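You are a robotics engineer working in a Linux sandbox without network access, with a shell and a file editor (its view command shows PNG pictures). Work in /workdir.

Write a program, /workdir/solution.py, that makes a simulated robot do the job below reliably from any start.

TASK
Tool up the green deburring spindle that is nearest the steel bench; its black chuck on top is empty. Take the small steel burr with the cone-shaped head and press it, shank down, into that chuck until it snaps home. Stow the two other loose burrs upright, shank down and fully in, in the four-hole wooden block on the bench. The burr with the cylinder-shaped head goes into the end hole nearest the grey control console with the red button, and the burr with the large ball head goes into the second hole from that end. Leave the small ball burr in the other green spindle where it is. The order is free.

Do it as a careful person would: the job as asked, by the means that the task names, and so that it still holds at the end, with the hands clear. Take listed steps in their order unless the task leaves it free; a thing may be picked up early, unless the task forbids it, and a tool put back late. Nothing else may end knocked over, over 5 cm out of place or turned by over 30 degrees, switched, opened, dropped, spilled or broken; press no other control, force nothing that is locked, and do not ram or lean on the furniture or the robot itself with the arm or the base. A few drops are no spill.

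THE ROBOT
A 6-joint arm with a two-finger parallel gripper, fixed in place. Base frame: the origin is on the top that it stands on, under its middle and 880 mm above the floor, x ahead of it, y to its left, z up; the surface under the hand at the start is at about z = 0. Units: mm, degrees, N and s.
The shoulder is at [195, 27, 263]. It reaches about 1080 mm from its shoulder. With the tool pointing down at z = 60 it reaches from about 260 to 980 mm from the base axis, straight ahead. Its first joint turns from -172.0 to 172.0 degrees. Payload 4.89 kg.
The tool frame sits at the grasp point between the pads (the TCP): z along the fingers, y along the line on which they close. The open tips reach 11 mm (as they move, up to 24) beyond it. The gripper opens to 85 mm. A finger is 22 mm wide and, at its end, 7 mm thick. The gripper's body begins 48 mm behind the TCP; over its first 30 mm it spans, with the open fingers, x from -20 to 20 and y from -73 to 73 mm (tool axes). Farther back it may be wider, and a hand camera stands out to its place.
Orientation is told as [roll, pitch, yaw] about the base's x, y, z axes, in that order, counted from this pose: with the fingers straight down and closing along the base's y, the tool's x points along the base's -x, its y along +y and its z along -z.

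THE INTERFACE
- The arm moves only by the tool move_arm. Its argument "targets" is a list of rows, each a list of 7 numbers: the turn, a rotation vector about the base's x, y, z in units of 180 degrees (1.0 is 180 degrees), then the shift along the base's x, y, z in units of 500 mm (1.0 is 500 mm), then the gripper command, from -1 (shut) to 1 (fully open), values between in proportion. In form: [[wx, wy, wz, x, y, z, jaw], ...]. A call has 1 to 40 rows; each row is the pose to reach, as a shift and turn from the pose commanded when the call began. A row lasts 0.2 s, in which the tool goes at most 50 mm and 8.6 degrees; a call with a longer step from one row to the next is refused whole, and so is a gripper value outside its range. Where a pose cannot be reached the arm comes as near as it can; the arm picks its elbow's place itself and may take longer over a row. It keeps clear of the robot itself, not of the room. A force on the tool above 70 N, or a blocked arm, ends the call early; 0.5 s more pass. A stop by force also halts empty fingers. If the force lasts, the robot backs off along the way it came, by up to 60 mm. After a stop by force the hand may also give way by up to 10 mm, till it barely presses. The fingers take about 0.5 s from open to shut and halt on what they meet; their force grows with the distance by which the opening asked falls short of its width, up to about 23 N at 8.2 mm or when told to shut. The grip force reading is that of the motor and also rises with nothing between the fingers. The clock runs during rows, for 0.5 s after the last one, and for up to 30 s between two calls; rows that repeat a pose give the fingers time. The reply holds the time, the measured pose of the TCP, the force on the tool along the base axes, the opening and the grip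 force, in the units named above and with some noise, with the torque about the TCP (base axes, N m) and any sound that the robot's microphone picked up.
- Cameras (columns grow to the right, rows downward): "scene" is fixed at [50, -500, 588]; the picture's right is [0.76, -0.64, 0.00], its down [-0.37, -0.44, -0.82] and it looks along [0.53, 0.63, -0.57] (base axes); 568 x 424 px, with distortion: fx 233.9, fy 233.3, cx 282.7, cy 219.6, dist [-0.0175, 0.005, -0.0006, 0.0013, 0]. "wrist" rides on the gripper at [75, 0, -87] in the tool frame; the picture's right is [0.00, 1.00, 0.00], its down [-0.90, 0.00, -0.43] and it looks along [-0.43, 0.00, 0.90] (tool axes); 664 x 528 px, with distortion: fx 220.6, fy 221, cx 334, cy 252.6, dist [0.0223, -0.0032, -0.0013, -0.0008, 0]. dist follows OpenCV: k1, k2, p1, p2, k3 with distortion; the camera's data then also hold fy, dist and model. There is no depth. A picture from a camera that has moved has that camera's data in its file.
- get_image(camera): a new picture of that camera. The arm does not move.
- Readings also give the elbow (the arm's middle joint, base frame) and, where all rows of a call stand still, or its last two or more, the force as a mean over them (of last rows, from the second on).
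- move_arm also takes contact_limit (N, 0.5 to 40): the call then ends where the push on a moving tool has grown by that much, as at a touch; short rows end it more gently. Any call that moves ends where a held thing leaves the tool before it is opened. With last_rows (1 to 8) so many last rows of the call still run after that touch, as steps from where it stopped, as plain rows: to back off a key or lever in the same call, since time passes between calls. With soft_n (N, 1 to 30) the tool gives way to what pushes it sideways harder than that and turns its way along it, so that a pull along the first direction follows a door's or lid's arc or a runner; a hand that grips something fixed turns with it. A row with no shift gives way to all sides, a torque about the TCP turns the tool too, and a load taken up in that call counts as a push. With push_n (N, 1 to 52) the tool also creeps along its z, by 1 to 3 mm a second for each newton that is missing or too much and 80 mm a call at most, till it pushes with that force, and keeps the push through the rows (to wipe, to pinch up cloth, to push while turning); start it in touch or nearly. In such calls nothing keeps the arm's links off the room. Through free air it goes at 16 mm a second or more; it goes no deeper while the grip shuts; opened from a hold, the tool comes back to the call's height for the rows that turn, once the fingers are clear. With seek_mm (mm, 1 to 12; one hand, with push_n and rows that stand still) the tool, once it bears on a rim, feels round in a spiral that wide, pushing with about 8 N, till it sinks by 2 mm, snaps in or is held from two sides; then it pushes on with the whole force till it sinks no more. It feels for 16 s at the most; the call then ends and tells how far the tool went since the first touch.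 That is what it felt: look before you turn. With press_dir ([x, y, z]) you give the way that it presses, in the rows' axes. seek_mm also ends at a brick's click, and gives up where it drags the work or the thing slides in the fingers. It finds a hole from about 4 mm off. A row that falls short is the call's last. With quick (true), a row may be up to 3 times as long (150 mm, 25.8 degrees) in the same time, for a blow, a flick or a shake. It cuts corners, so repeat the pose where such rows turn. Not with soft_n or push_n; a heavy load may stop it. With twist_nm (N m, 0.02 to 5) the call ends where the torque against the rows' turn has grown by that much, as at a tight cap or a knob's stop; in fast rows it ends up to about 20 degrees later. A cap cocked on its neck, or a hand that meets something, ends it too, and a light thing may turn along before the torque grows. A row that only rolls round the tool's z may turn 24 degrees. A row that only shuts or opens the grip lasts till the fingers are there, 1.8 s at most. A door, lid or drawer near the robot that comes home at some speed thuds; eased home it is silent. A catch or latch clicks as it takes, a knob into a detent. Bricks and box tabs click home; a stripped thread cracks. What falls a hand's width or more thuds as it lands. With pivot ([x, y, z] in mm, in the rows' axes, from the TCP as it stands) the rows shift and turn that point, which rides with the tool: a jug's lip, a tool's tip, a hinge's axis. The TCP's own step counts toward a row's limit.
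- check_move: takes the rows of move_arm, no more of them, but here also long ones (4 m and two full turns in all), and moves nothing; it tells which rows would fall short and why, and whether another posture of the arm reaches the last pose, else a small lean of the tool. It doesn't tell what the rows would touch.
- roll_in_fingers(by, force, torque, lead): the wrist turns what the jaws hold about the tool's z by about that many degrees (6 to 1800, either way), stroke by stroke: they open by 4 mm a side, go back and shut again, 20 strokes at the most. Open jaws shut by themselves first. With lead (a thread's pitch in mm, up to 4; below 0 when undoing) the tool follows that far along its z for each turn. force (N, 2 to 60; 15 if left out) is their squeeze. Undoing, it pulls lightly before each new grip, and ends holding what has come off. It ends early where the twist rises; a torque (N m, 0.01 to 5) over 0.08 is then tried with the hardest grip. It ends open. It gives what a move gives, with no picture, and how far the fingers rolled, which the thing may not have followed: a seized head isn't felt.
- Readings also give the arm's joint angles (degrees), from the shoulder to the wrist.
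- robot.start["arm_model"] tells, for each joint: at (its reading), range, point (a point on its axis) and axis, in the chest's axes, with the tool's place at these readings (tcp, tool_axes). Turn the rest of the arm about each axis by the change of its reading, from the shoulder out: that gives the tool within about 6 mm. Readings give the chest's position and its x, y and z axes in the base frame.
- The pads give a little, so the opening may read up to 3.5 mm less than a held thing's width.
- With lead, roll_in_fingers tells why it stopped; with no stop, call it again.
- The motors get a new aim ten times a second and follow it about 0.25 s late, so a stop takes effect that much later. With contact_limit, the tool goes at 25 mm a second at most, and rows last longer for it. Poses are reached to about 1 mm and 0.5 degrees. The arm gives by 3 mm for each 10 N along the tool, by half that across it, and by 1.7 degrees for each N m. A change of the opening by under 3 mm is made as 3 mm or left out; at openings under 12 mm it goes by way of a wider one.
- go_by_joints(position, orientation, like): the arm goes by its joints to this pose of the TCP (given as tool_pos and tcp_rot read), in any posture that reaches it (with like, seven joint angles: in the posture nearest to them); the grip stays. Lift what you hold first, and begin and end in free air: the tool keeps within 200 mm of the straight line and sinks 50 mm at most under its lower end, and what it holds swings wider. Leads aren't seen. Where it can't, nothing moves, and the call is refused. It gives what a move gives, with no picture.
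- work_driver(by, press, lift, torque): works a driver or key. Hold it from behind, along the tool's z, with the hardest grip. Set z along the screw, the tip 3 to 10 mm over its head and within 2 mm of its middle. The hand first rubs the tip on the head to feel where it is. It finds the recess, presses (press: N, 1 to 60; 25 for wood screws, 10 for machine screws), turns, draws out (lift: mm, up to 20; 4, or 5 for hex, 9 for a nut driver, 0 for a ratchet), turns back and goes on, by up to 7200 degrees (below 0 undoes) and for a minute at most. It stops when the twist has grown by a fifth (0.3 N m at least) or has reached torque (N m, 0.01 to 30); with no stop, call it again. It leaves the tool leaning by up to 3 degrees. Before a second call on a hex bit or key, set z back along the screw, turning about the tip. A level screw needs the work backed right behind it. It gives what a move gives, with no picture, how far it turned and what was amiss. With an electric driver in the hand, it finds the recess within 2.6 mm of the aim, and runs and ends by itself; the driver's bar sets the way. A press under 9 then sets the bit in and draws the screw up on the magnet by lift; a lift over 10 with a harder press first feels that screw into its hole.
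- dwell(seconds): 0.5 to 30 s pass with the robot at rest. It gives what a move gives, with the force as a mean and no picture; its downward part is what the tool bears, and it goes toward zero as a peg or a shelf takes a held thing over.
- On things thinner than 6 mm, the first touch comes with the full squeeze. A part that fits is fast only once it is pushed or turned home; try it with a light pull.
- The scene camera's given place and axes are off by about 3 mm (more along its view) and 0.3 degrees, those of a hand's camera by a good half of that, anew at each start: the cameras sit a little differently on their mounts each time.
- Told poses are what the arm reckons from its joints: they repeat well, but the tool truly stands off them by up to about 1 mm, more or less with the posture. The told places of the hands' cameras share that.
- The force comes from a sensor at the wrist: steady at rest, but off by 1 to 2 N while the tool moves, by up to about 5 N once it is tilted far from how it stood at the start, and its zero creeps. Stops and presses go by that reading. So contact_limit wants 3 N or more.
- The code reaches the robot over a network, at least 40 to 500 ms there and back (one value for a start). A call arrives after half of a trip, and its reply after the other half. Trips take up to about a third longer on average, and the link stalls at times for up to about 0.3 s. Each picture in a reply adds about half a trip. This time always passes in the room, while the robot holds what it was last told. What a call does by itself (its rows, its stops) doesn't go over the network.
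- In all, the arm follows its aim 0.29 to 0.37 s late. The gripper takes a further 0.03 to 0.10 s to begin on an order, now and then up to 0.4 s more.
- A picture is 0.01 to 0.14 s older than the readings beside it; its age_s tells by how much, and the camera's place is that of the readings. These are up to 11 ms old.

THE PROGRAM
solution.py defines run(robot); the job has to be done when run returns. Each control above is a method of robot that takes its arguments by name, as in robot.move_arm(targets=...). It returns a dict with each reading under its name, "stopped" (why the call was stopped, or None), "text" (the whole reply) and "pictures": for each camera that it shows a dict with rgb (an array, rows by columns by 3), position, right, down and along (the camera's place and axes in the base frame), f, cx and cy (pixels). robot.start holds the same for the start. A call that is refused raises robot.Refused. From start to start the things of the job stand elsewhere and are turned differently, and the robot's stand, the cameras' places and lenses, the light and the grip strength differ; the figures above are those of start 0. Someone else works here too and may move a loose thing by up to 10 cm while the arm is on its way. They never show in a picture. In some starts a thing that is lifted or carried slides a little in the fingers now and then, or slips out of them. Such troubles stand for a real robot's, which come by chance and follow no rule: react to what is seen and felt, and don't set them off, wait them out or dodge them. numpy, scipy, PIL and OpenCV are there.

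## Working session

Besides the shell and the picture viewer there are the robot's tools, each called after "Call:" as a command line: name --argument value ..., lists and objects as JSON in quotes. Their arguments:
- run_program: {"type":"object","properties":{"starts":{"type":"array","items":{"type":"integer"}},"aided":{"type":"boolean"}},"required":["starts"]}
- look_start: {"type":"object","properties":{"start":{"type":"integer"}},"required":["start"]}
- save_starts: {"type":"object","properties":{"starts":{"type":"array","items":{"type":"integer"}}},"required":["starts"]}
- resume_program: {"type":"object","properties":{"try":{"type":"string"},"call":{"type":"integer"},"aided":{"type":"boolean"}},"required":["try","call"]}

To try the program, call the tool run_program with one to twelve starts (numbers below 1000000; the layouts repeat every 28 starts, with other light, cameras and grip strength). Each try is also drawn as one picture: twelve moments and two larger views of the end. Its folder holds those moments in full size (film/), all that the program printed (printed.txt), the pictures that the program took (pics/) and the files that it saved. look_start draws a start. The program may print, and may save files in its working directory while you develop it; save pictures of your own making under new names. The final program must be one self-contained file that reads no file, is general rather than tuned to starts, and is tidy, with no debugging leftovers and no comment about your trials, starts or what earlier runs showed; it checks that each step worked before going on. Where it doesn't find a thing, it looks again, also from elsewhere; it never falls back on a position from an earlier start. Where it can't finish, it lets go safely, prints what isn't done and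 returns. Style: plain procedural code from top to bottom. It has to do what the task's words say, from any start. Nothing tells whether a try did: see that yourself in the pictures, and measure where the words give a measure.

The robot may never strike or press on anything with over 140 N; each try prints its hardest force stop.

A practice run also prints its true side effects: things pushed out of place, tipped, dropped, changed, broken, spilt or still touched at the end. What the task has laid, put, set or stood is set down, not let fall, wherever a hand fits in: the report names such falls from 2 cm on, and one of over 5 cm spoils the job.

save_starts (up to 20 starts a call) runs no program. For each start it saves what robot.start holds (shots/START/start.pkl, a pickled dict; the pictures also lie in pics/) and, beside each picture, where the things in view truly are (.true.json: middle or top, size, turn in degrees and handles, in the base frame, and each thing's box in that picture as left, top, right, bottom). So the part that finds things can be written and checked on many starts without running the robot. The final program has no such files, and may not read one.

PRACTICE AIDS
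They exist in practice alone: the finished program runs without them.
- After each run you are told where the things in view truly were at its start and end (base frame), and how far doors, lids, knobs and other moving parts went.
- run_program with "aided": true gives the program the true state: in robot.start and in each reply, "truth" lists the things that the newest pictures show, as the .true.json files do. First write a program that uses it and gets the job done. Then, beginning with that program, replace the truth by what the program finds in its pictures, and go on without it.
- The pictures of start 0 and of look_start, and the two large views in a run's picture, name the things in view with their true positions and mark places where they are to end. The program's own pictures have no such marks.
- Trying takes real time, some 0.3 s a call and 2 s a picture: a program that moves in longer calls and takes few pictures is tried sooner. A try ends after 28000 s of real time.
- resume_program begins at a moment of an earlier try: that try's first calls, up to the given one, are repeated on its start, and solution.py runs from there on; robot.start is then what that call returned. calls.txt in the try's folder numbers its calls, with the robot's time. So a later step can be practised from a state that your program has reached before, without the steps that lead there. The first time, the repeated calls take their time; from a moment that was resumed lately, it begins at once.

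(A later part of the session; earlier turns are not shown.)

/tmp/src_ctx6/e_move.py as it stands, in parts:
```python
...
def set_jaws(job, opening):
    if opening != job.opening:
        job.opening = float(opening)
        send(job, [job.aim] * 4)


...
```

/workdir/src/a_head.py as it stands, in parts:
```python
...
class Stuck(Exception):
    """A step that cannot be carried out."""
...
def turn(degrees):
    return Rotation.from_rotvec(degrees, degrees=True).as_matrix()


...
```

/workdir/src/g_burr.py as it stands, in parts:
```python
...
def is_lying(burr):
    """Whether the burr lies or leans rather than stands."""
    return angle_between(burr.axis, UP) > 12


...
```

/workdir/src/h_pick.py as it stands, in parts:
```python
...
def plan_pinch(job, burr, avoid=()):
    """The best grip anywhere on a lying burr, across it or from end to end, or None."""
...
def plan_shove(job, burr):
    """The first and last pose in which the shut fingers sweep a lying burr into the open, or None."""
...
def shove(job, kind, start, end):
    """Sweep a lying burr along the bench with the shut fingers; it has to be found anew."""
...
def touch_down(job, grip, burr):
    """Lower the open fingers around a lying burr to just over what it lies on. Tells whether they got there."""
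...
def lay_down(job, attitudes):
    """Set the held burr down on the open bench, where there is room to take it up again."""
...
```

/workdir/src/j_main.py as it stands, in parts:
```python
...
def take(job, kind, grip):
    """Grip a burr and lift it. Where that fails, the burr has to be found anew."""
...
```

```bash
cd /workdir && cat src/g_burr.py
```

```text
# ---------------------------------------------------------------- finding the burrs

def head_of(burr):
    return burr.tip + GRIP_AT[burr.kind] * burr.axis


def is_lying(burr):
    """Whether the burr lies or leans rather than stands."""
    return angle_between(burr.axis, UP) > 12


def hole_of(job, burr):
    """The number of the block's hole that the burr stands in, or None."""
    for index in range(4):
        if not is_lying(burr) and norm((burr.tip - hole_mouth(job, index))[:2]) < 5:
            return index
    return None


def on_bench(kind, head, axis):
    """A burr that rests on the bench, with its head over this place."""
    tip = head - GRIP_AT[kind] * axis
    return Record(kind=kind, tip=np.r_[tip[:2], 3.0 * (axis[2] < 0.5)], axis=axis, floor=None)


def in_hole(kind, mouth, depth):
    return Record(kind=kind, tip=mouth - depth * UP, axis=UP, floor=mouth[2] + 1.5)


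def open_sight(job, eye, point):
    """Whether neither the block nor other furniture stands between the eye and the point."""
    near = to_cell(job, point + np.arange(3, 60, 3)[:, None] * unit(eye - point))
    line = np.linspace(point + 25 * unit(eye - point), eye, 25)
    return (box_distance(near, *job.furniture["block"][:2]).min() > -1
            and furniture_gap(job, line).min() > -12)


def good_views(job, views, point, count):
    """The views that show this point largest."""
    showing = [view for view in views if in_sight(view, project(view, point[None]))[0]
               and open_sight(job, view.origin, point)]
    return sorted(showing, key=lambda view: norm(view.origin - point))[:count]


def refit(views, burr, reaches=(3, 2, 1.5, 1, 1)):
    """Fit a resting burr anew, as free as its way of resting leaves it."""
    if is_lying(burr):
        frame, spread = turn([0, 0, bearing(burr.axis)]), (3, 3, 0.6, 10, 0.5)
    elif burr.floor is None:
        frame, spread = np.eye(3), (3, 3, 0.6, 0.3, 0.3)
    else:
        frame, spread = np.eye(3), (1.2, 1.2, 0.6, 1.5, 1.5)
    return fit_burr(views, burr.kind, free_pose(burr.kind, burr.tip, burr.axis, frame), spread,
                    floor=burr.floor, reaches=reaches)


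def dark_spots(job, view, level):
    """Places on this level over the bench that look like a burr's dark head."""
    x, y = np.meshgrid(np.arange(-450, 112, 1.5), np.arange(-520, 450, 1.5))
    grid = from_cell(job, np.stack([x, y, np.full_like(x, level)], -1))
    pixels = project(view, grid)
    grey = cv2.GaussianBlur(sample(view.grey, pixels), (0, 0), 0.8)
    ground = cv2.morphologyEx(grey, cv2.MORPH_CLOSE, disc(19))
    dark = cv2.GaussianBlur((ground - grey) / (ground + 15) * in_sight(view, pixels), (0, 0), 2.2)
    spots = grid[(dark > 0.2) & (dark >= cv2.dilate(dark, np.ones((7, 7), np.uint8)))]
    return spots[furniture_gap(job, spots) > -6]


def likeness(view, heads, axes):
    """How much darker than their flanks and ends burrs with these heads and axes would be."""
    along = np.array([-33, -27, -21, -15, -10, -2, 2.0])[:, None]
    flank = np.array([6.5, 6.5, 6.5, 6.5, 7, 9, 9])[:, None]
    spine = heads[:, None] + along * axes[:, None]
    side = unit(np.cross(axes, view.origin - heads))[:, None]
    pixels = project(view, np.stack([spine, spine + flank * side, spine - flank * side]))
    inside, left, right = sample(view.grey, pixels)
    outside = np.minimum(left, right)
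    contrast = np.tanh(4 * (outside - inside) / (outside + inside + 20)) * in_sight(view, pixels[0])
    ends = sample(view.grey, project(view, heads[:, None] + np.array([[-52], [22]]) * axes[:, None]))
    lit = np.clip((ends - inside[:, [0, -1]]) / (outside - inside + 1)[:, [0, -1]].clip(1), 0, 1)
    return contrast.mean(1) * (0.4 + 0.3 * lit.sum(1))


def bench_guesses(job, views):
    """Guesses (likeness, head, axis) at burrs that stand or lie on the bench, the best first."""
    lying = unit([heading(degrees) + 0.065 * UP for degrees in range(0, 360, 6)])
    for view in views:
        if not hasattr(view, "guesses"):
            view.guesses = []
            for level, axes in ((39.0, UP[None]), (5.5, lying)):
                for head in dark_spots(job, view, level):
                    merit = likeness(view, np.tile(head, (len(axes), 1)), axes)
                    if merit.max() > 0.3 and open_sight(job, view.origin, head):
                        view.guesses.append((head, axes[merit.argmax()]))
    rated = []
    for head, axis in [guess for view in views for guess in view.guesses]:
        merits = sorted(likeness(view, head[None], axis[None])[0]
                        for view in good_views(job, views, head, 4))[-3:]
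        rated.append((sum(merits) / max(len(merits), min(len(views), 2)), head, axis))
    distinct = []
    for merit, head, axis in sorted(rated, key=lambda guess: -guess[0]):
        if merit > 0.25 and not any(norm(head - other) < 6 and axis @ way > 0.9
                                    for _, other, way in distinct):
            distinct.append((merit, head, axis))
    return distinct


def name_burr(views, fits):
    """The best of these fits of one burr, with its lead over the other kinds."""
    best = max(fits, key=lambda fit: fit.support)
    best.lead = best.support - max((fit.support for fit in fits if fit.kind != best.kind), default=0)
    best.scale = sorted([pixels_per_mm(view, head_of(best)) for view, support
                         in zip(views, best.supports) if support > 0.5] + [0, 0])[-2]
    return best


def name_in_hole(views, mouth, depths):
    return name_burr(views, [refit(views, in_hole(kind, mouth, depth))
                             for kind in SHAPES for depth in depths])


def overlap(burr, other):
    return np.linalg.norm(burr_balls(burr)[0][:, None] - burr_balls(other)[0], axis=2).min() < 4.5


def best_apart(fits, least):
    """The fits with this support at least that no better one overlaps, the best first."""
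    kept = []
    for fit in sorted(fits, key=lambda fit: -fit.support):
        if fit.support > least and not any(overlap(fit, other) for other in kept):
            kept.append(fit)
    return kept


def sightings(job, views, hunches):
    """What may be burrs in the block, on the bench or at a hunch, the best fit first."""
    fits = []
    for index in range(4):
        mouth = hole_mouth(job, index)
        showing = good_views(job, views, mouth + 15 * UP, 4)
        if showing and all(find_hole(view, mouth, 1.5, HOLE_RADIUS) is None for view in showing):
            fits.append(name_in_hole(showing, mouth, [HOLE_DEPTH]))
    guesses = [([on_bench(kind, head, axis) for kind in SHAPES], LYING if axis[2] < 0.5 else STANDING)
               for _, head, axis in bench_guesses(job, views)[:10]]
    guesses += [([Record(kind=kind, tip=head - GRIP_AT[kind] * axis, axis=axis)
                  for kind in SHAPES if kind not in job.burrs], ANYHOW) for head, axis in hunches]
    for burrs, spread in guesses:
        showing = good_views(job, views, burrs[0].tip + 28 * burrs[0].axis, 4)
        fits.append(name_burr(showing, [fit_widely(showing, burr, spread) for burr in burrs]))
    return best_apart(fits, 0.4)


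def is_sure(fit):
    return fit.support > 0.68 and fit.lead > 0.05 and fit.scale > 0.7


def known_burrs(job, view):
    """A mask of the known burrs in a view."""
    mask = np.zeros_like(view.free)
    for burr in job.burrs.values():
        for middle, radius in zip(*burr_balls(burr)):
            scale = pixels_per_mm(view, middle)
            if middle[2] > (burr.floor or 0) and scale < 5:
                cv2.circle(mask, project(view, middle).round().astype(int).tolist(),
                           int((radius + 2.5) * scale) + 1, 1, -1)
    return mask & view.free


def changes(job, view, earlier):
    """A view divided by an earlier one from the same pose, so that only what is new stays dark."""
    pixels = np.moveaxis(np.indices(view.grey.shape)[::-1], 0, -1)
    places = on_level(view, pixels, BLOCK_TOP / 2).reshape(*view.grey.shape, 3)
    now, before = (cv2.GaussianBlur(np.float32(each.rgb), (0, 0), 0.6) for each in (view, earlier))
    ratio = (now + 15) / (sample(before, project(earlier, places)) + 15)
    red, green, blue = np.moveaxis(ratio / np.median(ratio[view.free > 0], axis=0), 2, 0)
    # Steel is less red than wood, and the glint along a shank is a thin line.
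    shade = cv2.morphologyEx(np.minimum(0.7 * red + 0.3 * green, red / blue), cv2.MORPH_OPEN, disc(5))
    grey = 150 * np.clip(shade, known_burrs(job, view), 1)
    return Record(**{**vars(view), "grey": grey, "free": view.free & earlier.free})


def new_shapes(job, views):
    """Guesses (head, axis) at burrs in any position, from views of the changes around the block."""
    grid = from_cell(job, np.mgrid[-210:220:3, -150:300:3, 4:72:3].T)
    darks = []
    for view in views:
        pixels = project(view, grid)
        darks.append((1 - sample(cv2.GaussianBlur(view.grey, (0, 0), 1.5), pixels) / 150)
                     * in_sight(view, pixels))
    dark = np.sort(darks, 0)[-3:-1].mean(0)
    every_way = np.array([np.sqrt(1 - rise ** 2) * heading(137.5 * index) + rise * UP
                          for index, rise in enumerate(np.linspace(-1, 1, 900))])
    order = np.argsort(-dark, axis=None)[:min((dark > 0.15).sum(), 1400):2]
    rated = []
    for head in grid.reshape(-1, 3)[order]:
        # The tip is not below the bench, and points up only from a head that rests on the bench.
        tips = head[2] - GRIP_AT["cone"] * every_way[:, 2]
        axes = every_way[(tips > -3) & (tips < head[2] + (4 if head[2] > 11 else 50))]
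        merits = [likeness(view, np.tile(head, (len(axes), 1)), axes) for view in views]
        merit = np.sort(merits, 0)[-3:].mean(0)
        rated.append((merit.max(), head, axes[merit.argmax()]))
    guesses = []
    for merit, head, axis in sorted(rated, key=lambda guess: -guess[0]):
        if merit > 0.2 and all(norm(head - other) > 9 for other, _ in guesses):
            guesses.append((head, axis))
    fits = [fit_widely(good_views(job, views, head, 4),
                       Record(kind=kind, tip=head - 14 * axis - LENGTH[kind] / 2 * way, axis=way), ROUGHLY)
            for head, axis in guesses[:10] for way in (axis, -axis) for kind in SHAPES if kind not in job.burrs]
    return [(head_of(fit), fit.axis) for fit in best_apart(fits, 0.2)[:4]] + guesses[:6]


def look_at(job, point, count=2):
    """Close pictures of a point, each from another side."""
    views, eyes = [], []
    now = bearing(-job.rot[:, 0])
    for apart in (25, 12):
        for back, height in ((110, 185), (160, 185), (210, 200), (150, 260), (120, 330)):
            for swing in sorted(range(-180, 180, 20), key=abs):
                eye = np.r_[point[:2], height + max(point[2] - 45, 0)] - back * heading(now + swing)
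                rot = attitude(now + swing)
                pos = eye - rot @ CAMERA_IN_TOOL
                if (len(views) < count and len(eyes) < count + 2 and open_sight(job, eye, point)
                        and all(angle_between(eye - point, other - point) > apart for other in eyes)
                        and clearance(job, pos, rot, 85) > 8):
                    views += go_and_look(job, pos, rot)
                    eyes.append(eye)
    return views


def is_near(point, places, reach):
    return any(norm(point - place) < reach for place in places)


def find_burrs(job, kinds, views, hunches=(), spots=()):
    """Find these burrs; where the views leave doubt, look closer and then from other places."""
    stations, spots, visited = list(STATIONS), list(spots), []
    while True:
        doubts = []
        for fit in sightings(job, views[-8:], hunches):
            head = head_of(fit)
            near = [kind for kind, known in job.burrs.items() if overlap(fit, known)
                    and norm(head - head_of(known)) < 12]
            # Something new that has been seen from close by need not fit so well.
            is_new = is_near(head, [place for place, _ in hunches], 12)
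            likely = (is_new and is_near(head, visited, 30) and fit.support > 0.5
                      and not near and len(job.tried[fit.kind]) < 2)
            if (likely or is_sure(fit)) and all(
                    kind in kinds and (kind not in job.burrs or fit.lead > job.burrs[kind].lead)
                    for kind in near + [fit.kind]):
                for kind in near:
                    del job.burrs[kind]
                job.burrs[fit.kind] = fit
            elif not near and fit.support > (0.4 if is_new else 0.66 if stations else 0.55):
                doubts.append(head)
        spots = [spot for spot in doubts + spots if not is_near(spot, visited, 15)]
        if all(kind in job.burrs for kind in kinds):
            return
        if spots and len(visited) < 10:
            visited.append(spots[0])
            views = views + look_at(job, spots[0], 3)
        elif stations:
            *place, yaw = stations.pop(0)
            views = views + look_from(job, from_cell(job, place), bearing(job.frame[:, 0]) + yaw)
        else:
            return


def find_again(job, kinds):
    """Find burrs that have gone astray, with the help of the first pictures of the block."""
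    pairs = [(view, earlier) for earlier in job.survey
             for view in go_and_look(job, earlier.pos, earlier.rot)]
    views = [view for view, _ in pairs]
    # A falling burr may have knocked another one.
    for kind in job.burrs.keys() - job.done:
        showing = good_views(job, views, head_of(job.burrs[kind]), 4)
        if len(showing) > 2 and refit(showing, job.burrs[kind], (1.5, 1)).support < 0.45:
            del job.burrs[kind]
            kinds = kinds + [kind]
    hunches = new_shapes(job, [changes(job, *pair) for pair in pairs]) if len(pairs) > 2 else []
    find_burrs(job, kinds, views, hunches, [job.last_seen * [1, 1, 0] + 30 * UP])
```

```bash
cd /workdir && cat src/h_pick.py
```

```text
# ---------------------------------------------------------------- taking a burr

def in_tool(burr, pos, rot):
    return Record(kind=burr.kind, tip=(burr.tip - pos) @ rot, axis=burr.axis @ rot)


def held_tip(job):
    return job.pos + job.rot @ job.held.tip


def slant_of(held):
    """The angle from the fingers' direction to the held burr's shank, towards the camera."""
    return float(np.degrees(np.arctan2(-held.axis[0], -held.axis[2])))


def grip_pose(grip, burr):
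    """The pose in which the pads take the burr, at the grip's distance from its tip."""
    spot, reach = burr.tip + grip.at * burr.axis, finger_reach(grip.width)
    if not is_lying(burr):
        rot = attitude(grip.yaw, grip.lean)
        return spot - rot @ [grip.shift, 0, reach - 9], rot
    # The lowest edge of the pads stays just over the bench, with the burr just inside it.
    rot = attitude(grip.yaw + wrap(2 * (bearing(burr.axis) + grip.skew - grip.yaw)) / 2, grip.lean)
    radius = HEAD_RADIUS[burr.kind] if grip.at > 31 else 3.0
    inset = (radius - 0.8) / (abs(rot[2, 0]) + abs(rot[2, 2]))
    return spot - rot @ [np.sign(grip.lean) * (11 - inset) + grip.shift, 0, reach - inset], rot


def head_grip(kind, yaw, lean, shift=0, opening=OPEN):
    return Record(at=GRIP_AT[kind], width=11, skew=0, yaw=yaw, lean=lean, shift=shift, opening=opening)


def room_to_grip(job, grip, burr):
    """The clearance of the hand in a grip and on its way there."""
    pos, rot = grip_pose(grip, burr)
    # The fingertips have to come near what the burr stands in or lies on.
    room = clearance(job, pos + 3 * UP * is_lying(burr), rot, grip.opening, burr.kind)
    if room < -1.5:
        return room
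    return min(room + 7 * (burr.floor is not None), 10,
               clearance(job, pos - 22 * rot[:, 2], rot, grip.opening, burr.kind))


def upright_attitudes(held, rot):
    """Attitudes of the hand, all the way round, in which the held burr stands upright."""
    upright = turn_between(rot @ held.axis, UP) @ rot
    return [turn([0, 0, swing]) @ upright for swing in range(0, 360, 8)]


def room_at_hole(job, held, rot, hole):
    """The clearance of the hand as it sets the burr into a hole and lets go of it."""
    pos = hole.mouth - hole.depth * UP - rot @ held.tip
    return min(clearance(job, pos, rot, OPEN, ignore=held.kind),
               clearance(job, pos + (hole.depth + 12) * UP, rot, 11, ignore=held.kind) - 1)


def suits(job, held, hole):
    """Whether the burr, as it is held, can be set into the hole with room to spare."""
    return -8 < slant_of(held) < 38 and sum(room_at_hole(job, held, rot, hole) > 4
                                            for rot in upright_attitudes(held, FINGERS_DOWN)) > 3


def handling_cost(job, held, hole):
    """How much it counts against a grip that the burr has to be swivelled in it afterwards."""
    if suits(job, held, hole):
        return 0
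    return 6 if plan_swivel(job, held) else np.inf


def plan_grip(job, burr, hole, avoid=()):
    """The best grip by the head for a burr that is to go into a hole, or None."""
    now = bearing(-job.rot[:, 0])
    if is_lying(burr):
        choices = product(LOW_GRIPS, bearing(burr.axis) + np.array([0, 180]))
    else:
        choices = product(product((15, 7, 24, 0, 33, -12, 40, -24, 45, -33, -42, -54), (0, -5, 5)),
                          now + np.array(sorted(range(-180, 180, 6), key=abs)))
    best, costs = Record(merit=-np.inf), {}
    for ((lean, shift), yaw), opening in product(choices, (OPEN, 17)):
        grip = head_grip(burr.kind, yaw, lean, shift, opening)
        cost = 0.25 * abs(lean - 15 * (not is_lying(burr))) + 0.6 * abs(shift) + 0.4 * (OPEN - opening)
        cost += 0.008 * abs(wrap(yaw - now))
        cost += 4 * sum(abs(wrap(yaw - other.yaw)) < 30 and lean == other.lean for other in avoid)
        room = room_to_grip(job, grip, burr) if 10 - cost > best.merit else -np.inf
        if room > -1.5:
            held = in_tool(burr, *grip_pose(grip, burr))
            slant = round(slant_of(held))
            if slant not in costs:
                costs[slant] = handling_cost(job, held, hole)
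            grip.merit = room + 2 * min(room - 2, 0) - cost - costs[slant]
            best = max(best, grip, key=lambda grip: grip.merit)
    return best if np.isfinite(best.merit) else None


def plan_pinch(job, burr, avoid=()):
    """The best grip anywhere on a lying burr, across it or from end to end, or None."""
    length, pinches = LENGTH[burr.kind], []
    holds = [(length / 2, length, skew, length + 8) for skew in (90, 82, 98, 72, 108)]
    holds += [(at, width, skew, width + gap) for at, width in ((3, 6), (14, 6), (GRIP_AT[burr.kind], 11))
              for skew, gap in ((0, 6), (0, 13), (-20, 13), (20, 13), (-40, 28), (40, 28))]
    for (at, width, skew, opening), (lean, shift), swing in product(
            holds, LOW_GRIPS + ((0, -7.5), (0, 7.5)), (0, 180)):
        grip = Record(at=at, width=width, skew=skew, yaw=bearing(burr.axis) + skew + swing,
                      lean=lean, shift=shift, opening=opening)
        room = room_to_grip(job, grip, burr)
        if room > -1.5 and clearance(job, *grip_pose(grip, burr), opening) > min(room, 0) - 3.1:
            grip.merit = min(room, 5) - 0.2 * abs(shift) - 0.03 * abs(lean) - 0.04 * abs(skew)
            grip.merit -= 4 * sum(other.at == at for other in avoid)
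            pinches.append(grip)
    return max(pinches, key=lambda grip: grip.merit, default=None)


def plan_shove(job, burr):
    """The first and last pose in which the shut fingers sweep a lying burr into the open, or None."""
    spots, shoves = burr_balls(burr)[0], []
    for course, swing, lean in product(range(0, 360, 90), range(0, 360, 90), (0, 15, 30, 42)):
        way = job.frame @ heading(course)
        rot = turn(lean * np.cross(UP, way)) @ attitude(bearing(way) + swing)
        low = (hand_shape(job, 0)[1] @ rot[2]).min()
        for spot, back, aside in product(spots[[0, -2]], (16, 24, 34), (0, -4, 4, -8, 8, -12, 12)):
            pos = spot - finger_reach(0) * rot[:, 2] - back * way + aside * np.cross(UP, way)
            pos[2] = 1 - low
            if clearance(job, pos, rot, 0) > -1:
                bite = -min(clearance(job, pos + step * way, rot, 0) for step in (12, 20, 28))
                for stroke in (60, 100, 140) if bite > 5 else ():
                    room = min(clearance(job, pos + step * way, rot, 0, burr.kind)
                               for step in range(0, stroke + 1, 10))
                    open_by = furniture_gap(job, spots + (stroke - back) * way).min()
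                    merit = min(room, 2) + min(bite, 8) + 0.2 * min(open_by, 35) - 0.03 * lean
                    if room > -1 and open_by > 8:
                        shoves.append((merit - 0.01 * stroke, (pos, rot), (pos + stroke * way, rot)))
    return max(shoves, key=lambda shove: shove[0])[1:] if shoves else None


def shove(job, kind, start, end):
    """Sweep a lying burr along the bench with the shut fingers; it has to be found anew."""
    pos, rot = start
    set_jaws(job, min(job.opening, OPEN))
    travel(job, pos + 45 * UP, rot)
    set_jaws(job, 0)
    job.last_seen = head_of(job.burrs.pop(kind))
    if feel(job, -50 * UP) and job.pos[2] < pos[2] + 2.5:
        nudge(job, 1.5 * UP)
        feel(job, end[0] - pos, 8.0, 4.0)
        job.last_seen = job.pos + finger_reach(0) * rot[:, 2]
    glide(job, [(job.aim[0] - 25 * rot[:, 2], rot)], 10.0)


def touch_down(job, grip, burr):
    """Lower the open fingers around a lying burr to just over what it lies on. Tells whether they got there."""
    pos, rot = grip_pose(grip, burr)
    play = ((grip.opening - grip.width) / 2 - 1.5) * rot[:, 1]
    pos = max((pos + share * play for share in (0, 0.3, -0.3, 0.6, -0.6, 1, -1)),
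              key=lambda pos: min(clearance(job, pos + 3 * UP, rot, grip.opening, burr.kind), 1.5))
    glide(job, [(pos - 22 * rot[:, 2], rot)], 10.0)
    if feel(job, pos + 3 * UP - job.aim[0], 5.0, 3.0) and job.pos[2] > pos[2] + 4:
        return False
    feel(job, -6 * UP, stride=1.0)
    nudge(job, (finger_reach(grip.width) - finger_reach(grip.opening) + 0.2) * UP)
    return True


def grasp(job, kind, grip):
    """Close in on a burr, looking again on the way, and grip it. Tells whether it did."""
    burr, views = job.burrs[kind], []
    for back, opening in ((70, 45), (42, 45), (42, grip.opening), (22, grip.opening)):
        pos, rot = grip_pose(grip, burr)
        pos = pos - back * rot[:, 2]
        if back > 22 and (len(views) > 1 or clearance(job, pos, rot, opening) < 3):
            continue
        set_jaws(job, opening)
        if views:
            glide(job, [(pos, rot)], 15.0)
        else:
            travel(job, pos, rot)
        views.append(look(job))
        fit = refit(views[-1:], burr)
        if fit.support < 0.33 or norm(head_of(fit) - head_of(burr)) > 5:
            return False
        if fit.support > 0.5:
            burr = job.burrs[kind] = refit(views, fit, (1.5, 1, 1))
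    slides = (-3, 0, 3) if is_lying(burr) else (0,)
    fits = [refit(views, Record(kind=other, tip=burr.tip + slide * burr.axis, axis=burr.axis,
                                floor=burr.floor)) for other in SHAPES.keys() - job.done for slide in slides]
    best = name_burr(views, fits)
    if best.support > max(0.6, *(fit.support + 0.04 for fit in fits if fit.kind == kind)):
        job.burrs.setdefault(best.kind, best)
        return False
    if not is_lying(burr):
        pos, rot = grip_pose(grip, burr)
        land(job, pos, rot, rot.T @ (head_of(burr) - pos), 0.6)
    if not is_lying(burr) or touch_down(job, grip, burr):
        set_jaws(job, 0)
    if job.opening > 0 or job.width < grip.width - 4:
        let_go(job, grip.opening)
        return False
    job.held = in_tool(burr, job.pos, job.rot)
    if abs(grip.skew) < 45:
        job.held.tip[1], job.held.axis = 0.0, unit(job.held.axis * [1, 0, 1])
    del job.burrs[kind]
    return True


def lift(job):
    """Raise the burr just gripped out of its hole or off the bench."""
    if abs(to_cell(job, held_tip(job))[0]) < 5 and (job.rot @ job.held.axis)[2] > 0.5:
        rise = (HOLE_DEPTH + 10) * UP
    elif clearance(job, job.pos + 20 * UP, job.rot, job.width) > 0:
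        rise = 20 * UP
    else:
        rise = 6 * UP - 15 * job.rot[:, 2]
    glide(job, [(job.aim[0] + rise, job.aim[1])], 6.0)


def swivel_poses(job, held, side, y):
    """Poses that bring the shank aslant to a side of the block and swing it upright against it."""
    inward = side * job.frame[:, 0]
    sense = np.sign(slant_of(held) - BEST_SLANT)
    upright = attitude(bearing(-sense * inward))
    swing = min(abs(slant_of(held) - BEST_SLANT), 45)
    poses = []
    for share in np.linspace(0, 1, 25):
        lean = (1 - share) * (sense * slant_of(held) - swing) + share * sense * BEST_SLANT
        rot = turn(lean * np.cross(UP, inward)) @ upright
        tilt = np.radians(swing * max(1 - 1.3 * share, 0))
        tip = from_cell(job, [-side * (BLOCK_SIDE + 3 * np.cos(tilt)), y, 18 - 7 * share])
        head = tip + GRIP_AT[held.kind] * (np.cos(tilt) * UP - np.sin(tilt) * inward)
        poses.append((head - rot @ head_of(held), rot))
    return [(poses[0][0] - 10 * inward, poses[0][1]), *poses, (poses[-1][0] - 10 * inward, rot)]


def plan_swivel(job, held):
    """The poses of the swivel that has the most room, or None."""
    ways = [swivel_poses(job, held, side, y) for side in (1, -1) for y in (0, 36, -36, 62)]
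    rooms = [min(10, *(clearance(job, *pose, 11, held.kind) for pose in way[::3])) for way in ways]
    return ways[np.argmax(rooms)] if max(rooms) > 0 else None


def straighten(job):
    """Swivel the held burr to the slant that suits every hole, by pushing it against the block."""
    poses = plan_swivel(job, job.held)
    if poses is None:
        raise Stuck(f"no room to stand the {job.held.kind} burr up")
    travel(job, *poses[0])
    if not send(job, poses[1:-1] + poses[-2:-1], contact_limit=18):
        axis = UP @ job.rot
        job.held.tip, job.held.axis = head_of(job.held) - GRIP_AT[job.held.kind] * axis, axis
    glide(job, [(job.aim[0] + poses[-1][0] - poses[-2][0], job.aim[1])], 8.0)


def let_go(job, opening=None):
    """Open the fingers and draw them back from what they held."""
    job.held = None
    set_jaws(job, opening or min(job.width + 13, 85))
    glide(job, [(job.aim[0] - 25 * job.aim[1][:, 2], job.aim[1])], 10.0)


def lay_down(job, attitudes):
    """Set the held burr down on the open bench, where there is room to take it up again."""
    kind, (spots, sizes), choices = job.held.kind, burr_balls(job.held), []
    for x, y, rot in product((-65, -100, -135, 58), (15, 55, 105, -25), attitudes):
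        low = min((spots @ rot[2] - sizes).min(), (hand_shape(job, job.width)[1] @ rot[2]).min())
        pos = from_cell(job, [x, y, 12 - low]) - rot @ spots.mean(0) * [1, 1, 0]
        laid = on_bench(kind, pos + rot @ head_of(job.held), rot @ job.held.axis)
        rooms = [room_to_grip(job, head_grip(kind, bearing(laid.axis) + swing, 0), laid)
                 for swing in (0, 180)]
        merit = min(clearance(job, pos, rot, job.width + 13, carried=job.held), 6) + max(rooms)
        choices.append((merit - 0.005 * pose_distance((pos, rot), job.aim), pos, rot))
    travel(job, *max(choices, key=lambda choice: choice[0])[1:])
    feel(job, -55 * UP, stride=1.0)
    job.last_seen = job.pos + job.rot @ head_of(job.held)
    let_go(job)
```

```bash
cd /workdir && cat src/i_place.py src/j_main.py
```

```text
# ---------------------------------------------------------------- setting a burr into a hole

def gauge(job, views, slips, floor=None):
    """See how the burr sits in the fingers, in pictures with several backgrounds.

    It may have shifted, swayed between the pads or swivelled on them. The fit that explains
    the most edges with the least change is taken. Tells whether that fit is a clear one.
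    """
    for view in views:
        view.origin, view.axes = views[-1].origin, views[-1].axes
    kind, axis, across = job.held.kind, job.rot @ job.held.axis, job.rot[:, 1]
    frame = np.column_stack([unit(np.cross(across, axis)), across, axis])
    moved = free_pose(kind, held_tip(job), axis, frame)
    fits = []
    for (shift, slide), sway, swivel in product(*slips):
        start = np.array([shift, 0, slide, sway, swivel])
        fit = fit_burr(views, kind, free_pose(kind, *moved(start), frame), (0.7, 0.4, 0.2, 1.5, 4),
                       floor=floor)
        change = norm((start + fit.numbers) / (1, 0.4, 1.5, 5, 7))
        fit.merit = (fit.support - 0.35) * fit.size / 60 - 0.2 * np.tanh(change ** 2 / 40)
        fits.append(fit)
    best = max(fits, key=lambda fit: fit.merit)
    if best.support > 0.45:
        job.held = in_tool(best, job.pos, job.rot)
    return best.support > 0.45


def hover(job, hole, rot, slips):
    """Hold the burr upright ever nearer the hole and gauge it there. Gives the hole's mouth."""
    views = []
    for step, berth in enumerate(hole.berths + hole.berths[-1:] * 2, 1):
        rot = turn_between(rot @ job.held.axis, UP) @ rot
        sight = rot @ (job.held.tip - CAMERA_IN_TOOL)
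        beyond = max(berth - 14 * norm(sight[:2]) / abs(sight[2]), 0) * unit(sight * [1, 1, 0])
        places = [hole.mouth + 14 * UP + share * beyond - rot @ job.held.tip for share in (1, 0.5, 0)]
        places = [pos for pos in places if clearance(job, pos, rot, 11, carried=job.held) > 0]
        if not places:
            return None
        travel(job, places[0], rot)
        views.append(look(job))
        if step >= len(hole.berths):
            if not gauge(job, views[-3:], slips if step == len(hole.berths) else SMALL_SLIPS):
                return None
            if angle_between(job.rot @ job.held.axis, UP) < 1.2:
                break
    seen = find_hole(views[-1], hole.mouth, 2, hole.radius)
    return hole.mouth if seen is None else seen


def depth_in(job, mouth):
    return mouth[2] - held_tip(job)[2]


def touch_rim(job, hole):
    """Touch the rim with the tip, which tells how far from the camera the tip is."""
    rot, sight = job.aim[1], job.held.tip - CAMERA_IN_TOOL
    spot = hole.mouth + hole.rim * unit(rot[:, 1] * [1, 1, 0])
    glide(job, [(spot + 10 * UP - rot @ job.held.tip, rot)], 10.0)
    if not feel(job, -21 * UP, 2.5, 1.0):
        return False
    job.held.tip = job.held.tip + sight * depth_in(job, spot) / (rot @ sight)[2]
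    glide(job, [(job.aim[0] + 10 * UP, rot)], 10.0)
    return True


def lower_straight(job, mouth):
    rot = job.aim[1]
    land(job, mouth + 3 * UP - rot @ job.held.tip, rot, job.held.tip)
    feel(job, -7.5 * UP, 2.5, 0.7)


def tilted(job, rot, tip, side, tilt=TILT):
    """The pose with the held burr's tip at this place and its head tilted to a side."""
    rot = turn(tilt * np.cross(UP, side)) @ rot
    return tip - rot @ job.held.tip, rot


def tilting_sides(job, rot, mouth):
    """The sides, in the plane of the pads, to which there is room to tilt the burr at a mouth."""
    ahead = np.cross(rot[:, 1], UP)
    return [side for side in (-unit(ahead), unit(ahead))
            if clearance(job, *tilted(job, rot, mouth - 2 * UP, side), 11) > 1]


def tilt_in(job, mouth, side):
    """Dip the edge of the tilted tip into the mouth, slide it to the far wall and stand it up."""
    rot = job.aim[1]
    glide(job, [(job.aim[0] + 4 * UP, rot)], 10.0)
    land(job, *tilted(job, rot, mouth - 1.8 * side + 2 * UP, side), job.held.tip, 0.35)
    zero = force_at_rest(job)[2]
    settle(job, zero + 0.9)
    for _ in range(12):
        if (held_tip(job) - mouth) @ side > 0.8:
            break
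        # The tip only slides while it barely presses.
        push = job.force[2] - zero
        nudge(job, 0.45 * side + (0.25 if push > 1.5 else -0.1 if push < 0.3 else 0) * UP)
    settle(job, zero + 2.2)
    tip = job.aim[0] + job.aim[1] @ job.held.tip
    back = (mouth + 0.4 * side - tip) * [1, 1, 0]
    poses = [tilted(job, rot, tip + min(2 * share, 1) * back - share * (0.6 + 1.5 * share) * UP,
                    side, TILT * (1 - share)) for share in np.linspace(0, 1, 12)]
    send(job, poses + poses[-1:] * 3)


def sink(job, hole, mouth):
    """Lower a shank that has entered to the bottom; where it jams, it is set upright anew."""
    for attempt in range(5):
        before = depth_in(job, mouth)
        feel(job, -(hole.depth + 3 - before) * UP, 3.0 if before < 2 else 5.0, 1.0)
        depth = depth_in(job, mouth)
        if not 0.7 < depth < hole.depth - 1.5 or (attempt > 1 and depth < 2):
            return
        if gauge(job, [look(job)], SMALL_SLIPS, mouth[2] + 1):
            rot = turn_between(job.rot @ job.held.axis, UP) @ job.rot
            goal = mouth - (depth_in(job, mouth) + 0.4) * UP - rot @ job.held.tip, rot
            if pose_distance(goal, job.aim) < 45 and room_at_hole(job, job.held, rot, hole) > -3:
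                shares = (*np.arange(1, 7) / 6, 1)
                send(job, [between(job, job.aim, goal, share) for share in shares], contact_limit=10)


def stands_in(job, hole, mouth):
    """Whether a picture shows the held burr's shank in the hole."""
    burr = refit([look(job)], in_hole(job.held.kind, mouth, depth_in(job, mouth)))
    return burr.support > 0.45 and norm((burr.tip + hole.depth * burr.axis - mouth)[:2]) < 2.5


def choose_attitude(job, hole, tried):
    """The roomiest attitude, not tried yet, in which the held burr stands upright at the hole."""
    choices = []
    for rot in upright_attitudes(job.held, job.rot):
        yaw, room = bearing(rot[:, 1]) - 90, room_at_hole(job, job.held, rot, hole)
        if room > 0:
            merit = min(room, 8) + 1.5 * len(tilting_sides(job, rot, hole.mouth))
            merit -= 0.03 * abs(wrap(yaw - hole.yaw))
            choices.append((merit - sum(abs(wrap(yaw - other)) < 20 for other in tried), yaw, rot))
    if not choices:
        raise Stuck(f"no room to set the {job.held.kind} burr in as it is held")
    _, yaw, rot = max(choices, key=lambda choice: choice[0])
    tried.append(yaw)
    return rot


def insert(job, hole):
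    """Bring the held burr's shank into the hole, as far as it goes under a light push."""
    tried, swivelled = [], False
    for attempt in range(8):
        if abs(job.width - 2 * HEAD_RADIUS[job.held.kind]) > 1.8:
            raise Stuck(f"the {job.held.kind} burr is not held by its head")
        swivelled = not swivelled and not suits(job, job.held, hole)
        if swivelled:
            straighten(job)
        if (hover(job, hole, choose_attitude(job, hole, tried), LARGE_SLIPS) is None
                or room_at_hole(job, job.held, job.aim[1], hole) < -1):
            continue
        mouth = hover(job, hole, job.aim[1], SMALL_SLIPS) if touch_rim(job, hole) else None
        if mouth is not None:
            lower_straight(job, mouth)
            sides = tilting_sides(job, job.aim[1], mouth)
            if abs(depth_in(job, mouth)) < 2 and sides:
                # Tilting swivels the burr a little, so the sides take turns.
                tilt_in(job, mouth, sides[attempt % len(sides)])
            sink(job, hole, mouth)
            if depth_in(job, mouth) > 8 and stands_in(job, hole, mouth):
                return in_hole(job.held.kind, mouth, min(depth_in(job, mouth), hole.depth))
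        glide(job, [(job.aim[0] + (depth_in(job, hole.mouth) + 14) * UP, job.aim[1])], 8.0)
    raise Stuck(f"the {job.held.kind} burr did not go into its hole")


def press(job, kind, hole, most):
    """Push a burr down with the end of one finger, until it snaps or the push is the most."""
    top = job.burrs[kind].tip + LENGTH[kind] * UP
    point = np.array([0, 3.5, finger_reach(0)])
    rot = max((attitude(hole.yaw + swing, lean) for lean in (0, -7, 7, 14)
               for swing in (0, 30, -30, 60, -60, 90, -90, 135, -135, 180)),
              key=lambda rot: min(clearance(job, top - rot @ point, rot, 0, ignore=kind), 5))
    set_jaws(job, min(job.opening, OPEN))
    travel(job, top + 16 * UP - rot @ point, rot)
    set_jaws(job, 0)
    land(job, top + 6 * UP - rot @ point, rot, point, 0.6)
    zero = force_at_rest(job)[2]
    feel(job, -(hole.depth + 6) * UP, 3.0, 1.0)
    for _ in range(25):
        if job.force[2] - zero > most or job.snapped and kind == "cone":
            break
        nudge(job, -UP)
    glide(job, [(np.r_[job.aim[0][:2], top[2] + point[2] + 25], rot)], 10.0)


# ---------------------------------------------------------------- the job

def block_hole(job, index):
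    return Record(mouth=hole_mouth(job, index), depth=HOLE_DEPTH, radius=HOLE_RADIUS, rim=9,
                  berths=(48, 30, 12), yaw=bearing(job.frame[:, 0]))


def goal_hole(job, kind):
    return job.chuck if kind == "cone" else block_hole(job, GOAL_HOLE[kind])


def stands_at(burr, hole):
    return not is_lying(burr) and norm((burr.tip - hole.mouth)[:2]) < 5


def is_free(job, hole):
    return hole is not None and not any(stands_at(burr, hole) for burr in job.burrs.values())


def spare_holes(job):
    return [hole for index in (3, 2) for hole in [block_hole(job, index)] if is_free(job, hole)]


def plan_move(job, kind):
    """How to take a burr and where to: its own hole or, while that is taken, a spare one."""
    burr, goal = job.burrs[kind], goal_hole(job, kind)
    holes = [goal] * is_free(job, goal) + spare_holes(job) * (hole_of(job, burr) in (0, 1))
    grip = holes and plan_grip(job, burr, holes[0], job.tried[kind])
    return Record(kind=kind, grip=grip, hole=holes[0]) if grip else None


def take(job, kind, grip):
    """Grip a burr and lift it. Where that fails, the burr has to be found anew."""
    job.at_work = [kind]
    job.tried[kind].append(grip)
    if not grasp(job, kind, grip):
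        job.last_seen = head_of(job.burrs.pop(kind))
        raise Lost(f"the {kind} burr was not where it had been seen")
    job.tried[kind].clear()
    lift(job)


def move_next(job, kinds):
    """Move the burr that has the best grip; one that lies awkwardly is first got into the open."""
    job.at_work = kinds
    moves = filter(None, (plan_move(job, kind) for kind in kinds))
    move = max(moves, key=lambda move: move.grip.merit + 3 * (move.kind == "ball"), default=None)
    if move:
        take(job, move.kind, move.grip)
        return set_into(job, move.hole)
    for kind in kinds:
        pinch = is_lying(job.burrs[kind]) and plan_pinch(job, job.burrs[kind], job.tried[kind])
        if pinch:
            job.patience[kind] -= 1
            take(job, kind, pinch)
            return lay_down(job, [turn([0, 0, swing]) @ job.rot for swing in range(0, 360, 30)])
    for kind in kinds:
        poses = is_lying(job.burrs[kind]) and plan_shove(job, job.burrs[kind])
        if poses:
            job.patience[kind] -= 2
            return shove(job, kind, *poses)
    raise Stuck(f"no grip with room for the {' or the '.join(kinds)} burr")


def set_into(job, hole):
    burr = insert(job, hole)
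    job.burrs[burr.kind] = burr
    let_go(job)


def put_aside(job):
    """Free the hand: the held burr goes into a spare hole or else onto the open bench."""
    for hole in spare_holes(job)[:1]:
        try:
            return set_into(job, hole)
        except Stuck:
            if not job.held:
                raise
    lay_down(job, upright_attitudes(job.held, job.rot)[::4] + [job.rot])


def holds_fast(job):
    """Try the burr in the chuck with a light pull."""
    burr = job.burrs["cone"]
    grip = plan_grip(job, burr, job.chuck)
    if grip is None or not grasp(job, "cone", grip):
        return False
    start, zero = job.aim[0], force_at_rest(job)[2]
    for _ in range(6):
        if zero - job.force[2] < 3:
            nudge(job, 0.6 * UP)
    fast = zero - job.force[2] >= 3
    nudge(job, start - job.aim[0])
    job.burrs["cone"] = burr
    let_go(job)
    return fast


def inspect(job, kind):
    """See that this very burr stands in its hole. Gives how far it stands out too high, or None."""
    hole = goal_hole(job, kind)
    views = look_at(job, hole.mouth + 15 * UP)
    fit = name_in_hole(views, hole.mouth, hole.depth - np.array([0, 4, 8]))
    if fit.support < 0.4 or fit.kind != kind and fit.lead > 0.04:
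        job.last_seen = head_of(job.burrs.pop(kind))
        return None
    if fit.kind != kind:
        fit = refit(views, job.burrs[kind])
    job.burrs[kind] = fit
    return fit.tip[2] - (hole.mouth[2] - hole.depth)


def drive_home(job, kind):
    """Finish a burr that stands in its own hole. Tells whether it is home."""
    hole = goal_hole(job, kind)
    if kind == "cone":
        for most in (32, 45):
            press(job, kind, hole, most)
            if job.snapped or holds_fast(job):
                return inspect(job, kind) is not None
        return False
    high = inspect(job, kind)
    if high is not None and high > 1.5:
        press(job, kind, hole, 8)
        high = inspect(job, kind)
    return high is not None and high < 2


def next_step(job, todo):
    """Do the next thing that is needed: put a burr aside, or finish, find or move one."""
    if job.held:
        job.at_work = [job.held.kind]
        return put_aside(job)
    for kind in todo:
        if kind in job.burrs and stands_at(job.burrs[kind], goal_hole(job, kind)):
            job.at_work = [kind]
            if not drive_home(job, kind):
                raise Stuck(f"the {kind} burr is not seen to be home")
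            return job.done.add(kind)
    job.at_work = [kind for kind in todo if kind not in job.burrs]
    if job.at_work:
        find_again(job, job.at_work)
    known = [kind for kind in todo if kind in job.burrs]
    if not known:
        raise Stuck(f"the {' and the '.join(todo)} burr could not be found")
    return move_next(job, known)


def start_job(robot):
    job = Record(robot=robot, hands={}, furniture={}, burrs={}, held=None, spindle=None, chuck=None,
                 mount=np.zeros(6), opening=85.0, snapped=False, done=set(), at_work=[],
                 tried={kind: [] for kind in SHAPES}, patience=dict.fromkeys(SHAPES, 15))
    job.arm = measure_arm(robot.start["arm_model"], np.array(robot.start["chest position"], float))
    take_readings(job, robot.start)
    job.aim = job.pos, job.rot
    return job


def look_around(job):
    """Find the block, the burrs and the chuck."""
    pictures = job.robot.start["pictures"]
    survey_cell(job, [make_view(pictures["scene"]),
                      make_view(pictures["wrist"], job.pos, job.rot, job.width)])
    job.survey, job.last_seen = locate_holes(job), job.origin
    find_burrs(job, list(SHAPES), job.survey)
    for view in job.survey:
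        view.rgb = cv2.inpaint(view.rgb, known_burrs(job, view), 3, cv2.INPAINT_TELEA)
    try:
        job.chuck = Record(mouth=locate_chuck(job), depth=CHUCK_DEPTH, radius=BORE_RADIUS, rim=3,
                           berths=(38, 27, 17), yaw=chuck_yaw(job))
    except Stuck as trouble:
        print(trouble)


def work(job):
    """Take steps until each burr is home or has given too much trouble."""
    for _ in range(60):
        todo = [kind for kind in SHAPES
                if kind not in job.done and job.patience[kind] > 0 and goal_hole(job, kind)]
        if not todo:
            return
        try:
            next_step(job, todo)
        except Stuck as trouble:
            print(trouble)
            for kind in job.at_work:
                job.patience[kind] -= 1 if isinstance(trouble, Lost) else 4


def withdraw(job):
    """Leave the empty hand open and well above the bench."""
    if job.held:
        with suppress(Lost):
            put_aside(job)
    if job.furniture:
        look_from(job, from_cell(job, [-110, 50, 330]), bearing(job.frame[:, 0]))


def run(robot):
    job = start_job(robot)
    for steps in ((look_around, work), (withdraw,)):
        try:
            for step in steps:
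                step(job)
        except (Stuck, robot.Refused) as trouble:
            print(trouble)
    for kind in SHAPES:
        if kind not in job.done:
            print(f"Not done: the {kind} burr is not home.")
```

```bash
cd /workdir && python3 - <<'E'
import re
p='src/h_pick.py'; s=open(p).read()
old="""    if not is_lying(burr) or touch_down(job, grip, burr):
        set_jaws(job, 0)
    if job.opening > 0"""
new="""    if not is_lying(burr) or touch_down(job, grip, burr):
        # The fingers reach farther as they shut, so they stop early where a wide grip misses.
        set_jaws(job, grip.width - 9 if grip.width > 20 else 0)
        if job.width > grip.width - 4:
            set_jaws(job, 0)
    if job.opening > 0"""
assert old in s
open(p,'w').write(s.replace(old,new))
p='src/j_main.py'; s=open(p).read()
old=s[s.index("    for kind in kinds:\n        pinch = is_lying"):s.index("    raise Stuck(f\"no grip with room")]
new='''    for kind in [kind for kind in kinds if is_lying(job.burrs[kind])]:
        burr, tried = job.burrs[kind], job.tried[kind]
        pinch = plan_pinch(job, burr, tried)
        poses = plan_shove(job, burr) if pinch is None or len(tried) > 1 else None
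        if poses:
            job.patience[kind] -= 1
            tried.clear()
            return shove(job, kind, *poses)
        if pinch:
            job.patience[kind] -= 1
            take(job, kind, pinch)
            return lay_down(job, [turn([0, 0, swing]) @ job.rot for swing in range(0, 360, 30)])
'''
open(p,'w').write(s.replace(old,new))
E
cat dev/mk.sh dev/stress.py dev/dbg.py dev/ssum.sh dev/sum2.sh; ls
```

```text
cd /workdir; cat src/*.py dev/dbg.py "$@" > solution.py; python3 -m py_compile solution.py
class Got(Exception): pass
def set_into(job, hole): raise Got()
def told(job, kind):
    t = TRUE.get(NAME[kind])
    return t and (to_cell(job, np.array(t['centre'])).round(), t.get('tilt'))
def drop_pose(job, rng, wide):
    for _ in range(300):
        tip = from_cell(job, [rng.uniform(-wide, wide), rng.uniform(-65, 85), rng.choice([42, 42, 42, 55, 80])])
        rot = turn([0, 0, rng.uniform(0, 360)]) @ job.rot
        if rng.random() < .7 and not is_lying(Record(axis=-job.held.axis)): rot = turn_between(rot @ job.held.axis, UP) @ rot
        pos = tip - rot @ job.held.tip
        if clearance(job, pos, rot, 24, carried=job.held) > 3: return pos, rot
def seek(job, kinds):
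    for k in kinds: TRUE.pop(NAME[k], None)
    n = job.robot.n; find_again(job, kinds)
    for kind in kinds:
        b = job.burrs.get(kind); t = TRUE.get(NAME[kind])
        e = b and t and round(norm(b.tip + LENGTH[kind] / 2 * b.axis - t['centre']))
        log(job, 'FOUND', kind, b and (round(b.support, 2), 'err', e, 'az', round(bearing(b.axis @ job.frame))), 'true', told(job, kind), 'calls', job.robot.n - n)
def run(robot):
    robot = Spy(robot); job = start_job(robot); look_around(job)
    rng = np.random.default_rng(int(abs(job.origin[0] * 100)) % 9973 + SEED)
    alive = ['ball', 'cylinder', 'cone']; drops = 0
    while alive and drops < DROPS:
        kind = alive[0]; job.patience[kind] = 8; got = False
        for step in range(8):
            if job.patience[kind] <= 0: break
            try:
                if kind not in job.burrs:
                    seek(job, [k for k in alive if k not in job.burrs])
                    if kind not in job.burrs: break
                job.chuck, keep = block_hole(job, 3), job.chuck
                job.chuck = block_hole(job, 2) if not is_free(job, job.chuck) else job.chuck
                try: move_next(job, [kind])
                finally: job.chuck = keep
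            except Got: got = True; break
            except Stuck as e:
                log(job, 'stuck', e); job.patience[kind] -= 1 if isinstance(e, Lost) else 4
                if job.held: got = True; break
        if not got:
            log(job, 'GIVEUP', kind, told(job, kind)); alive.pop(0); continue
        try:
            travel(job, *drop_pose(job, rng, 45))
            job.last_seen = held_tip(job) * [1, 1, 0]; job.held = None
            set_jaws(job, 24)
        except Lost: log(job, 'DROP (slip)')
        seek(job, [kind])
        if kind not in job.burrs: alive.pop(0); continue
        drops += 1; alive.append(alive.pop(0))
    log(job, 'END', drops)
DROPS = 12; SEED = 1

# ---- development only
import time as _time, pickle as _pickle
np.set_printoptions(precision=2, suppress=True, linewidth=200)
TRUE = {}; VIEWS = []; _LOG = open('log.txt', 'w')
def log(job, *a):
    print(f'[{job.robot.n} {job.robot.t:.0f}s]', *a, file=_LOG, flush=True)
class Spy:
    def __init__(self, robot):
        self.robot, self.start, self.Refused = robot, robot.start, robot.Refused
        self.n = 0; self.t = 0
        self.note(robot.start)
    def note(self, r):
        for t in r.get('truth', []) or []:
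            TRUE[t['name']] = t
        self.t = r.get('time', self.t)
    def __getattr__(self, name):
        f = getattr(self.robot, name)
        def call(**kw):
            r = f(**kw); self.n += 1; self.note(r); self.text = [l for l in r['text'].split('\n') if not l.startswith(('time', 'tool_pos', 'wrist_', 'gripper_', 'chest'))]
            odd = [l for l in r['text'].split('\n') if l.startswith('heard')]
            if odd or r.get('stopped') and ('contact_limit' not in kw or 'as much as was asked' not in r['stopped']):
                print(f'[{self.n}] !!', r['stopped'], odd, r['wrist_force'], r['tool_pos'], r['gripper_width'], file=_LOG, flush=True)
            return r
        return call
_look = look
def look(job):
    v = _look(job)
    VIEWS.append(dict(n=job.robot.n, pos=job.pos, rot=job.rot, width=job.width, mount=job.mount.copy(), truth={k: t for k, t in TRUE.items() if 'burr' in k or 'chuck' in k}))
    with open('views.pkl', 'wb') as f: _pickle.dump(VIEWS, f)
    return v
NAME = dict(cone='cone burr', cylinder='cylinder burr', ball='large ball burr')
def _wrap(name, after):
    f = globals()[name]
    def g(job, *a, **k):
        try: r = f(job, *a, **k)
        except Stuck as e:
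            log(job, name, 'RAISED', e); raise
        after(job, r, *a, **k); return r
    globals()[name] = g
def _g(job, r, *a):
    h = job.held; t = TRUE.get(NAME[h.kind])
    c = job.pos + job.rot @ (h.tip + LENGTH[h.kind] / 2 * h.axis)
    log(job, '  gauge', r, 'tip', h.tip.round(1), 'ax', np.degrees(h.axis[:2]).round(), f'tilt {angle_between(job.rot @ h.axis, UP):.1f}', 'w', job.width, *(('err', (c - t['centre']).round(1), t['tilt']) if t else ()))
_wrap('gauge', _g)
for _n in ('lower_straight', 'tilt_in'):
    _wrap(_n, lambda job, r, mouth, *a, _n=_n: log(job, '  ' + _n, (held_tip(job) - mouth).round(1)))
_wrap('sink', lambda job, r, hole, mouth: log(job, '  sink', (held_tip(job) - mouth).round(1)))
_wrap('stands_in', lambda job, r, *a: log(job, '  stands_in', r))
_wrap('plan_move', lambda job, r, k: log(job, 'move', k, r and (np.array([r.grip.yaw, r.grip.lean, r.grip.shift, r.grip.opening, r.grip.merit]).round(1), to_cell(job, r.hole.mouth).round())))
_wrap('straighten', lambda job, r: log(job, ' straighten', job.held.axis, to_cell(job, held_tip(job)).round(), job.width))
_wrap('grasp', lambda job, r, *a, **k: log(job, ' grasp', a[0], r, job.width, *((round(head_of(job.held)[2], 1), round(job.force[2], 1)) if r and a[0] == 'cylinder' else ())))
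_wrap('hover', lambda job, r, hole, rot, s: log(job, '  hover', None if r is None else r - hole.mouth, f'yaw {bearing(job.rot[:,1]) - 90 - bearing(job.frame[:,0]):.0f}'))
_wrap('sightings', lambda job, r, *a: log(job, '  sight', [f'{f.kind[:3]} {to_cell(job, head_of(f)).round()} {f.support:.2f} {f.lead:.2f} {f.scale:.1f}' for f in r]))
_wrap('press', lambda job, r, *a: log(job, ' press', a[0], job.snapped))
_wrap('holds_fast', lambda job, r, *a: log(job, ' holds_fast', r))
_wrap("inspect", lambda job, r, kind: log(job, " inspect", kind, r and round(r, 1)))
_wrap('plan_pinch', lambda job, r, b, *a: log(job, ' pinch', to_cell(job, head_of(b)).round(), round(bearing(b.axis @ job.frame)), r and (r.at, r.skew, r.lean, r.shift, r.opening, round(r.merit, 1))))
_wrap('lay_down', lambda job, r, k: log(job, ' laid', to_cell(job, job.last_seen).round()))
_wrap('put_aside', lambda job, r: log(job, ' put aside'))
_wrap('insert', lambda job, r, *a: None)
_wrap('touch_rim', lambda job, r, *a: log(job, '  touch', r, job.held.tip.round(1)))
_glide = glide
def glide(job, route, *a):
    start = job.aim
    try: _glide(job, route, *a)
    except Stuck as e:
        log(job, 'GLIDE', [(p.round(), np.round([bearing(-r[:, 0]), np.degrees(np.arcsin(r[2, 0]))])) for p, r in [start, *route, (job.pos, job.rot)]], job.robot.text); raise
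def save_job(job):
    with open('job.pkl', 'wb') as f: _pickle.dump({k: v for k, v in vars(job).items() if k not in ('robot', 'hands', 'survey')} | {'hands': {}}, f)
_wrap('look_around', lambda job, r: (save_job(job), log(job, 'chuck', job.chuck and job.chuck.mouth)))
_wrap('work', lambda job, r: log(job, 'DONE', job.done))
_run = run
def run(robot):
    _run(Spy(robot))
def _fa(job, r, kinds):
    for kind in kinds:
        b = job.burrs.get(kind); t = TRUE.get(NAME[kind])
        log(job, 'REFOUND', kind, b and (round(b.support, 2), to_cell(job, head_of(b)).round(), round(bearing(b.axis @ job.frame))), 'true', t and (to_cell(job, np.array(t['centre'])).round(), t.get('tilt')))
_wrap('find_again', _fa)
_wrap('shove', lambda job, r, k, a, b: log(job, ' shove', to_cell(job, a[0]).round(), to_cell(job, job.pos).round()))
_wrap('touch_down', lambda job, r, *a: r or log(job, ' touch_down False'))
n=${1:-$(ls /workdir/runs | tail -1 | cut -d_ -f1)}
for d in /workdir/runs/${n}_*; do echo "== $d"; grep -E "FOUND|GIVEUP|stuck|newcom|pinch|laid|!!|END|grasp.*False|DROP" $d/log.txt | sed -E "s/ +/ /g; s/^\[([0-9]+) [0-9]+s\]/\1/; s/\[ /[/g; s/ \]/]/g; s/array//g; s/np.float64//g; s/\.,//g; s/\.\]/]/g; s/[()]//g; s/ ,/,/g" | cut -c1-130; done
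n=${1:-$(ls /workdir/runs | tail -1 | cut -d_ -f1)}
for d in /workdir/runs/${n}_*; do echo "== ${d##*/} $(grep -c lower_straight $d/log.txt)low $(grep -c tilt_in $d/log.txt)tilt $(grep -c straighten $d/log.txt)str"; grep -E "REFOUND|RAISED|pinch|laid|shove|DONE|False|None$|!! [^N]|aside|holds_fast|inspect.* (None|[1-9])" $d/log.txt | grep -v -E "GLIDE|\] move|left the tool" | sed -E "s/ +/ /g; s/^\[([0-9]+) [0-9]+s\]/\1/; s/\[ /[/g; s/ \]/]/g; s/array//g; s/np.float64//g; s/\.,//g; s/\.\]/]/g; s/[()]//g; s/ ,/,/g; s/ burr slipped out of the fingers/ SLIP/; s/RAISED the//" | cut -c1-110 | tr '\n' ';'; echo; done
__pycache__
crop.py
dev
last.sh
mont.py
pics
runs
shots
solution.py
src
start0
tab.py
```

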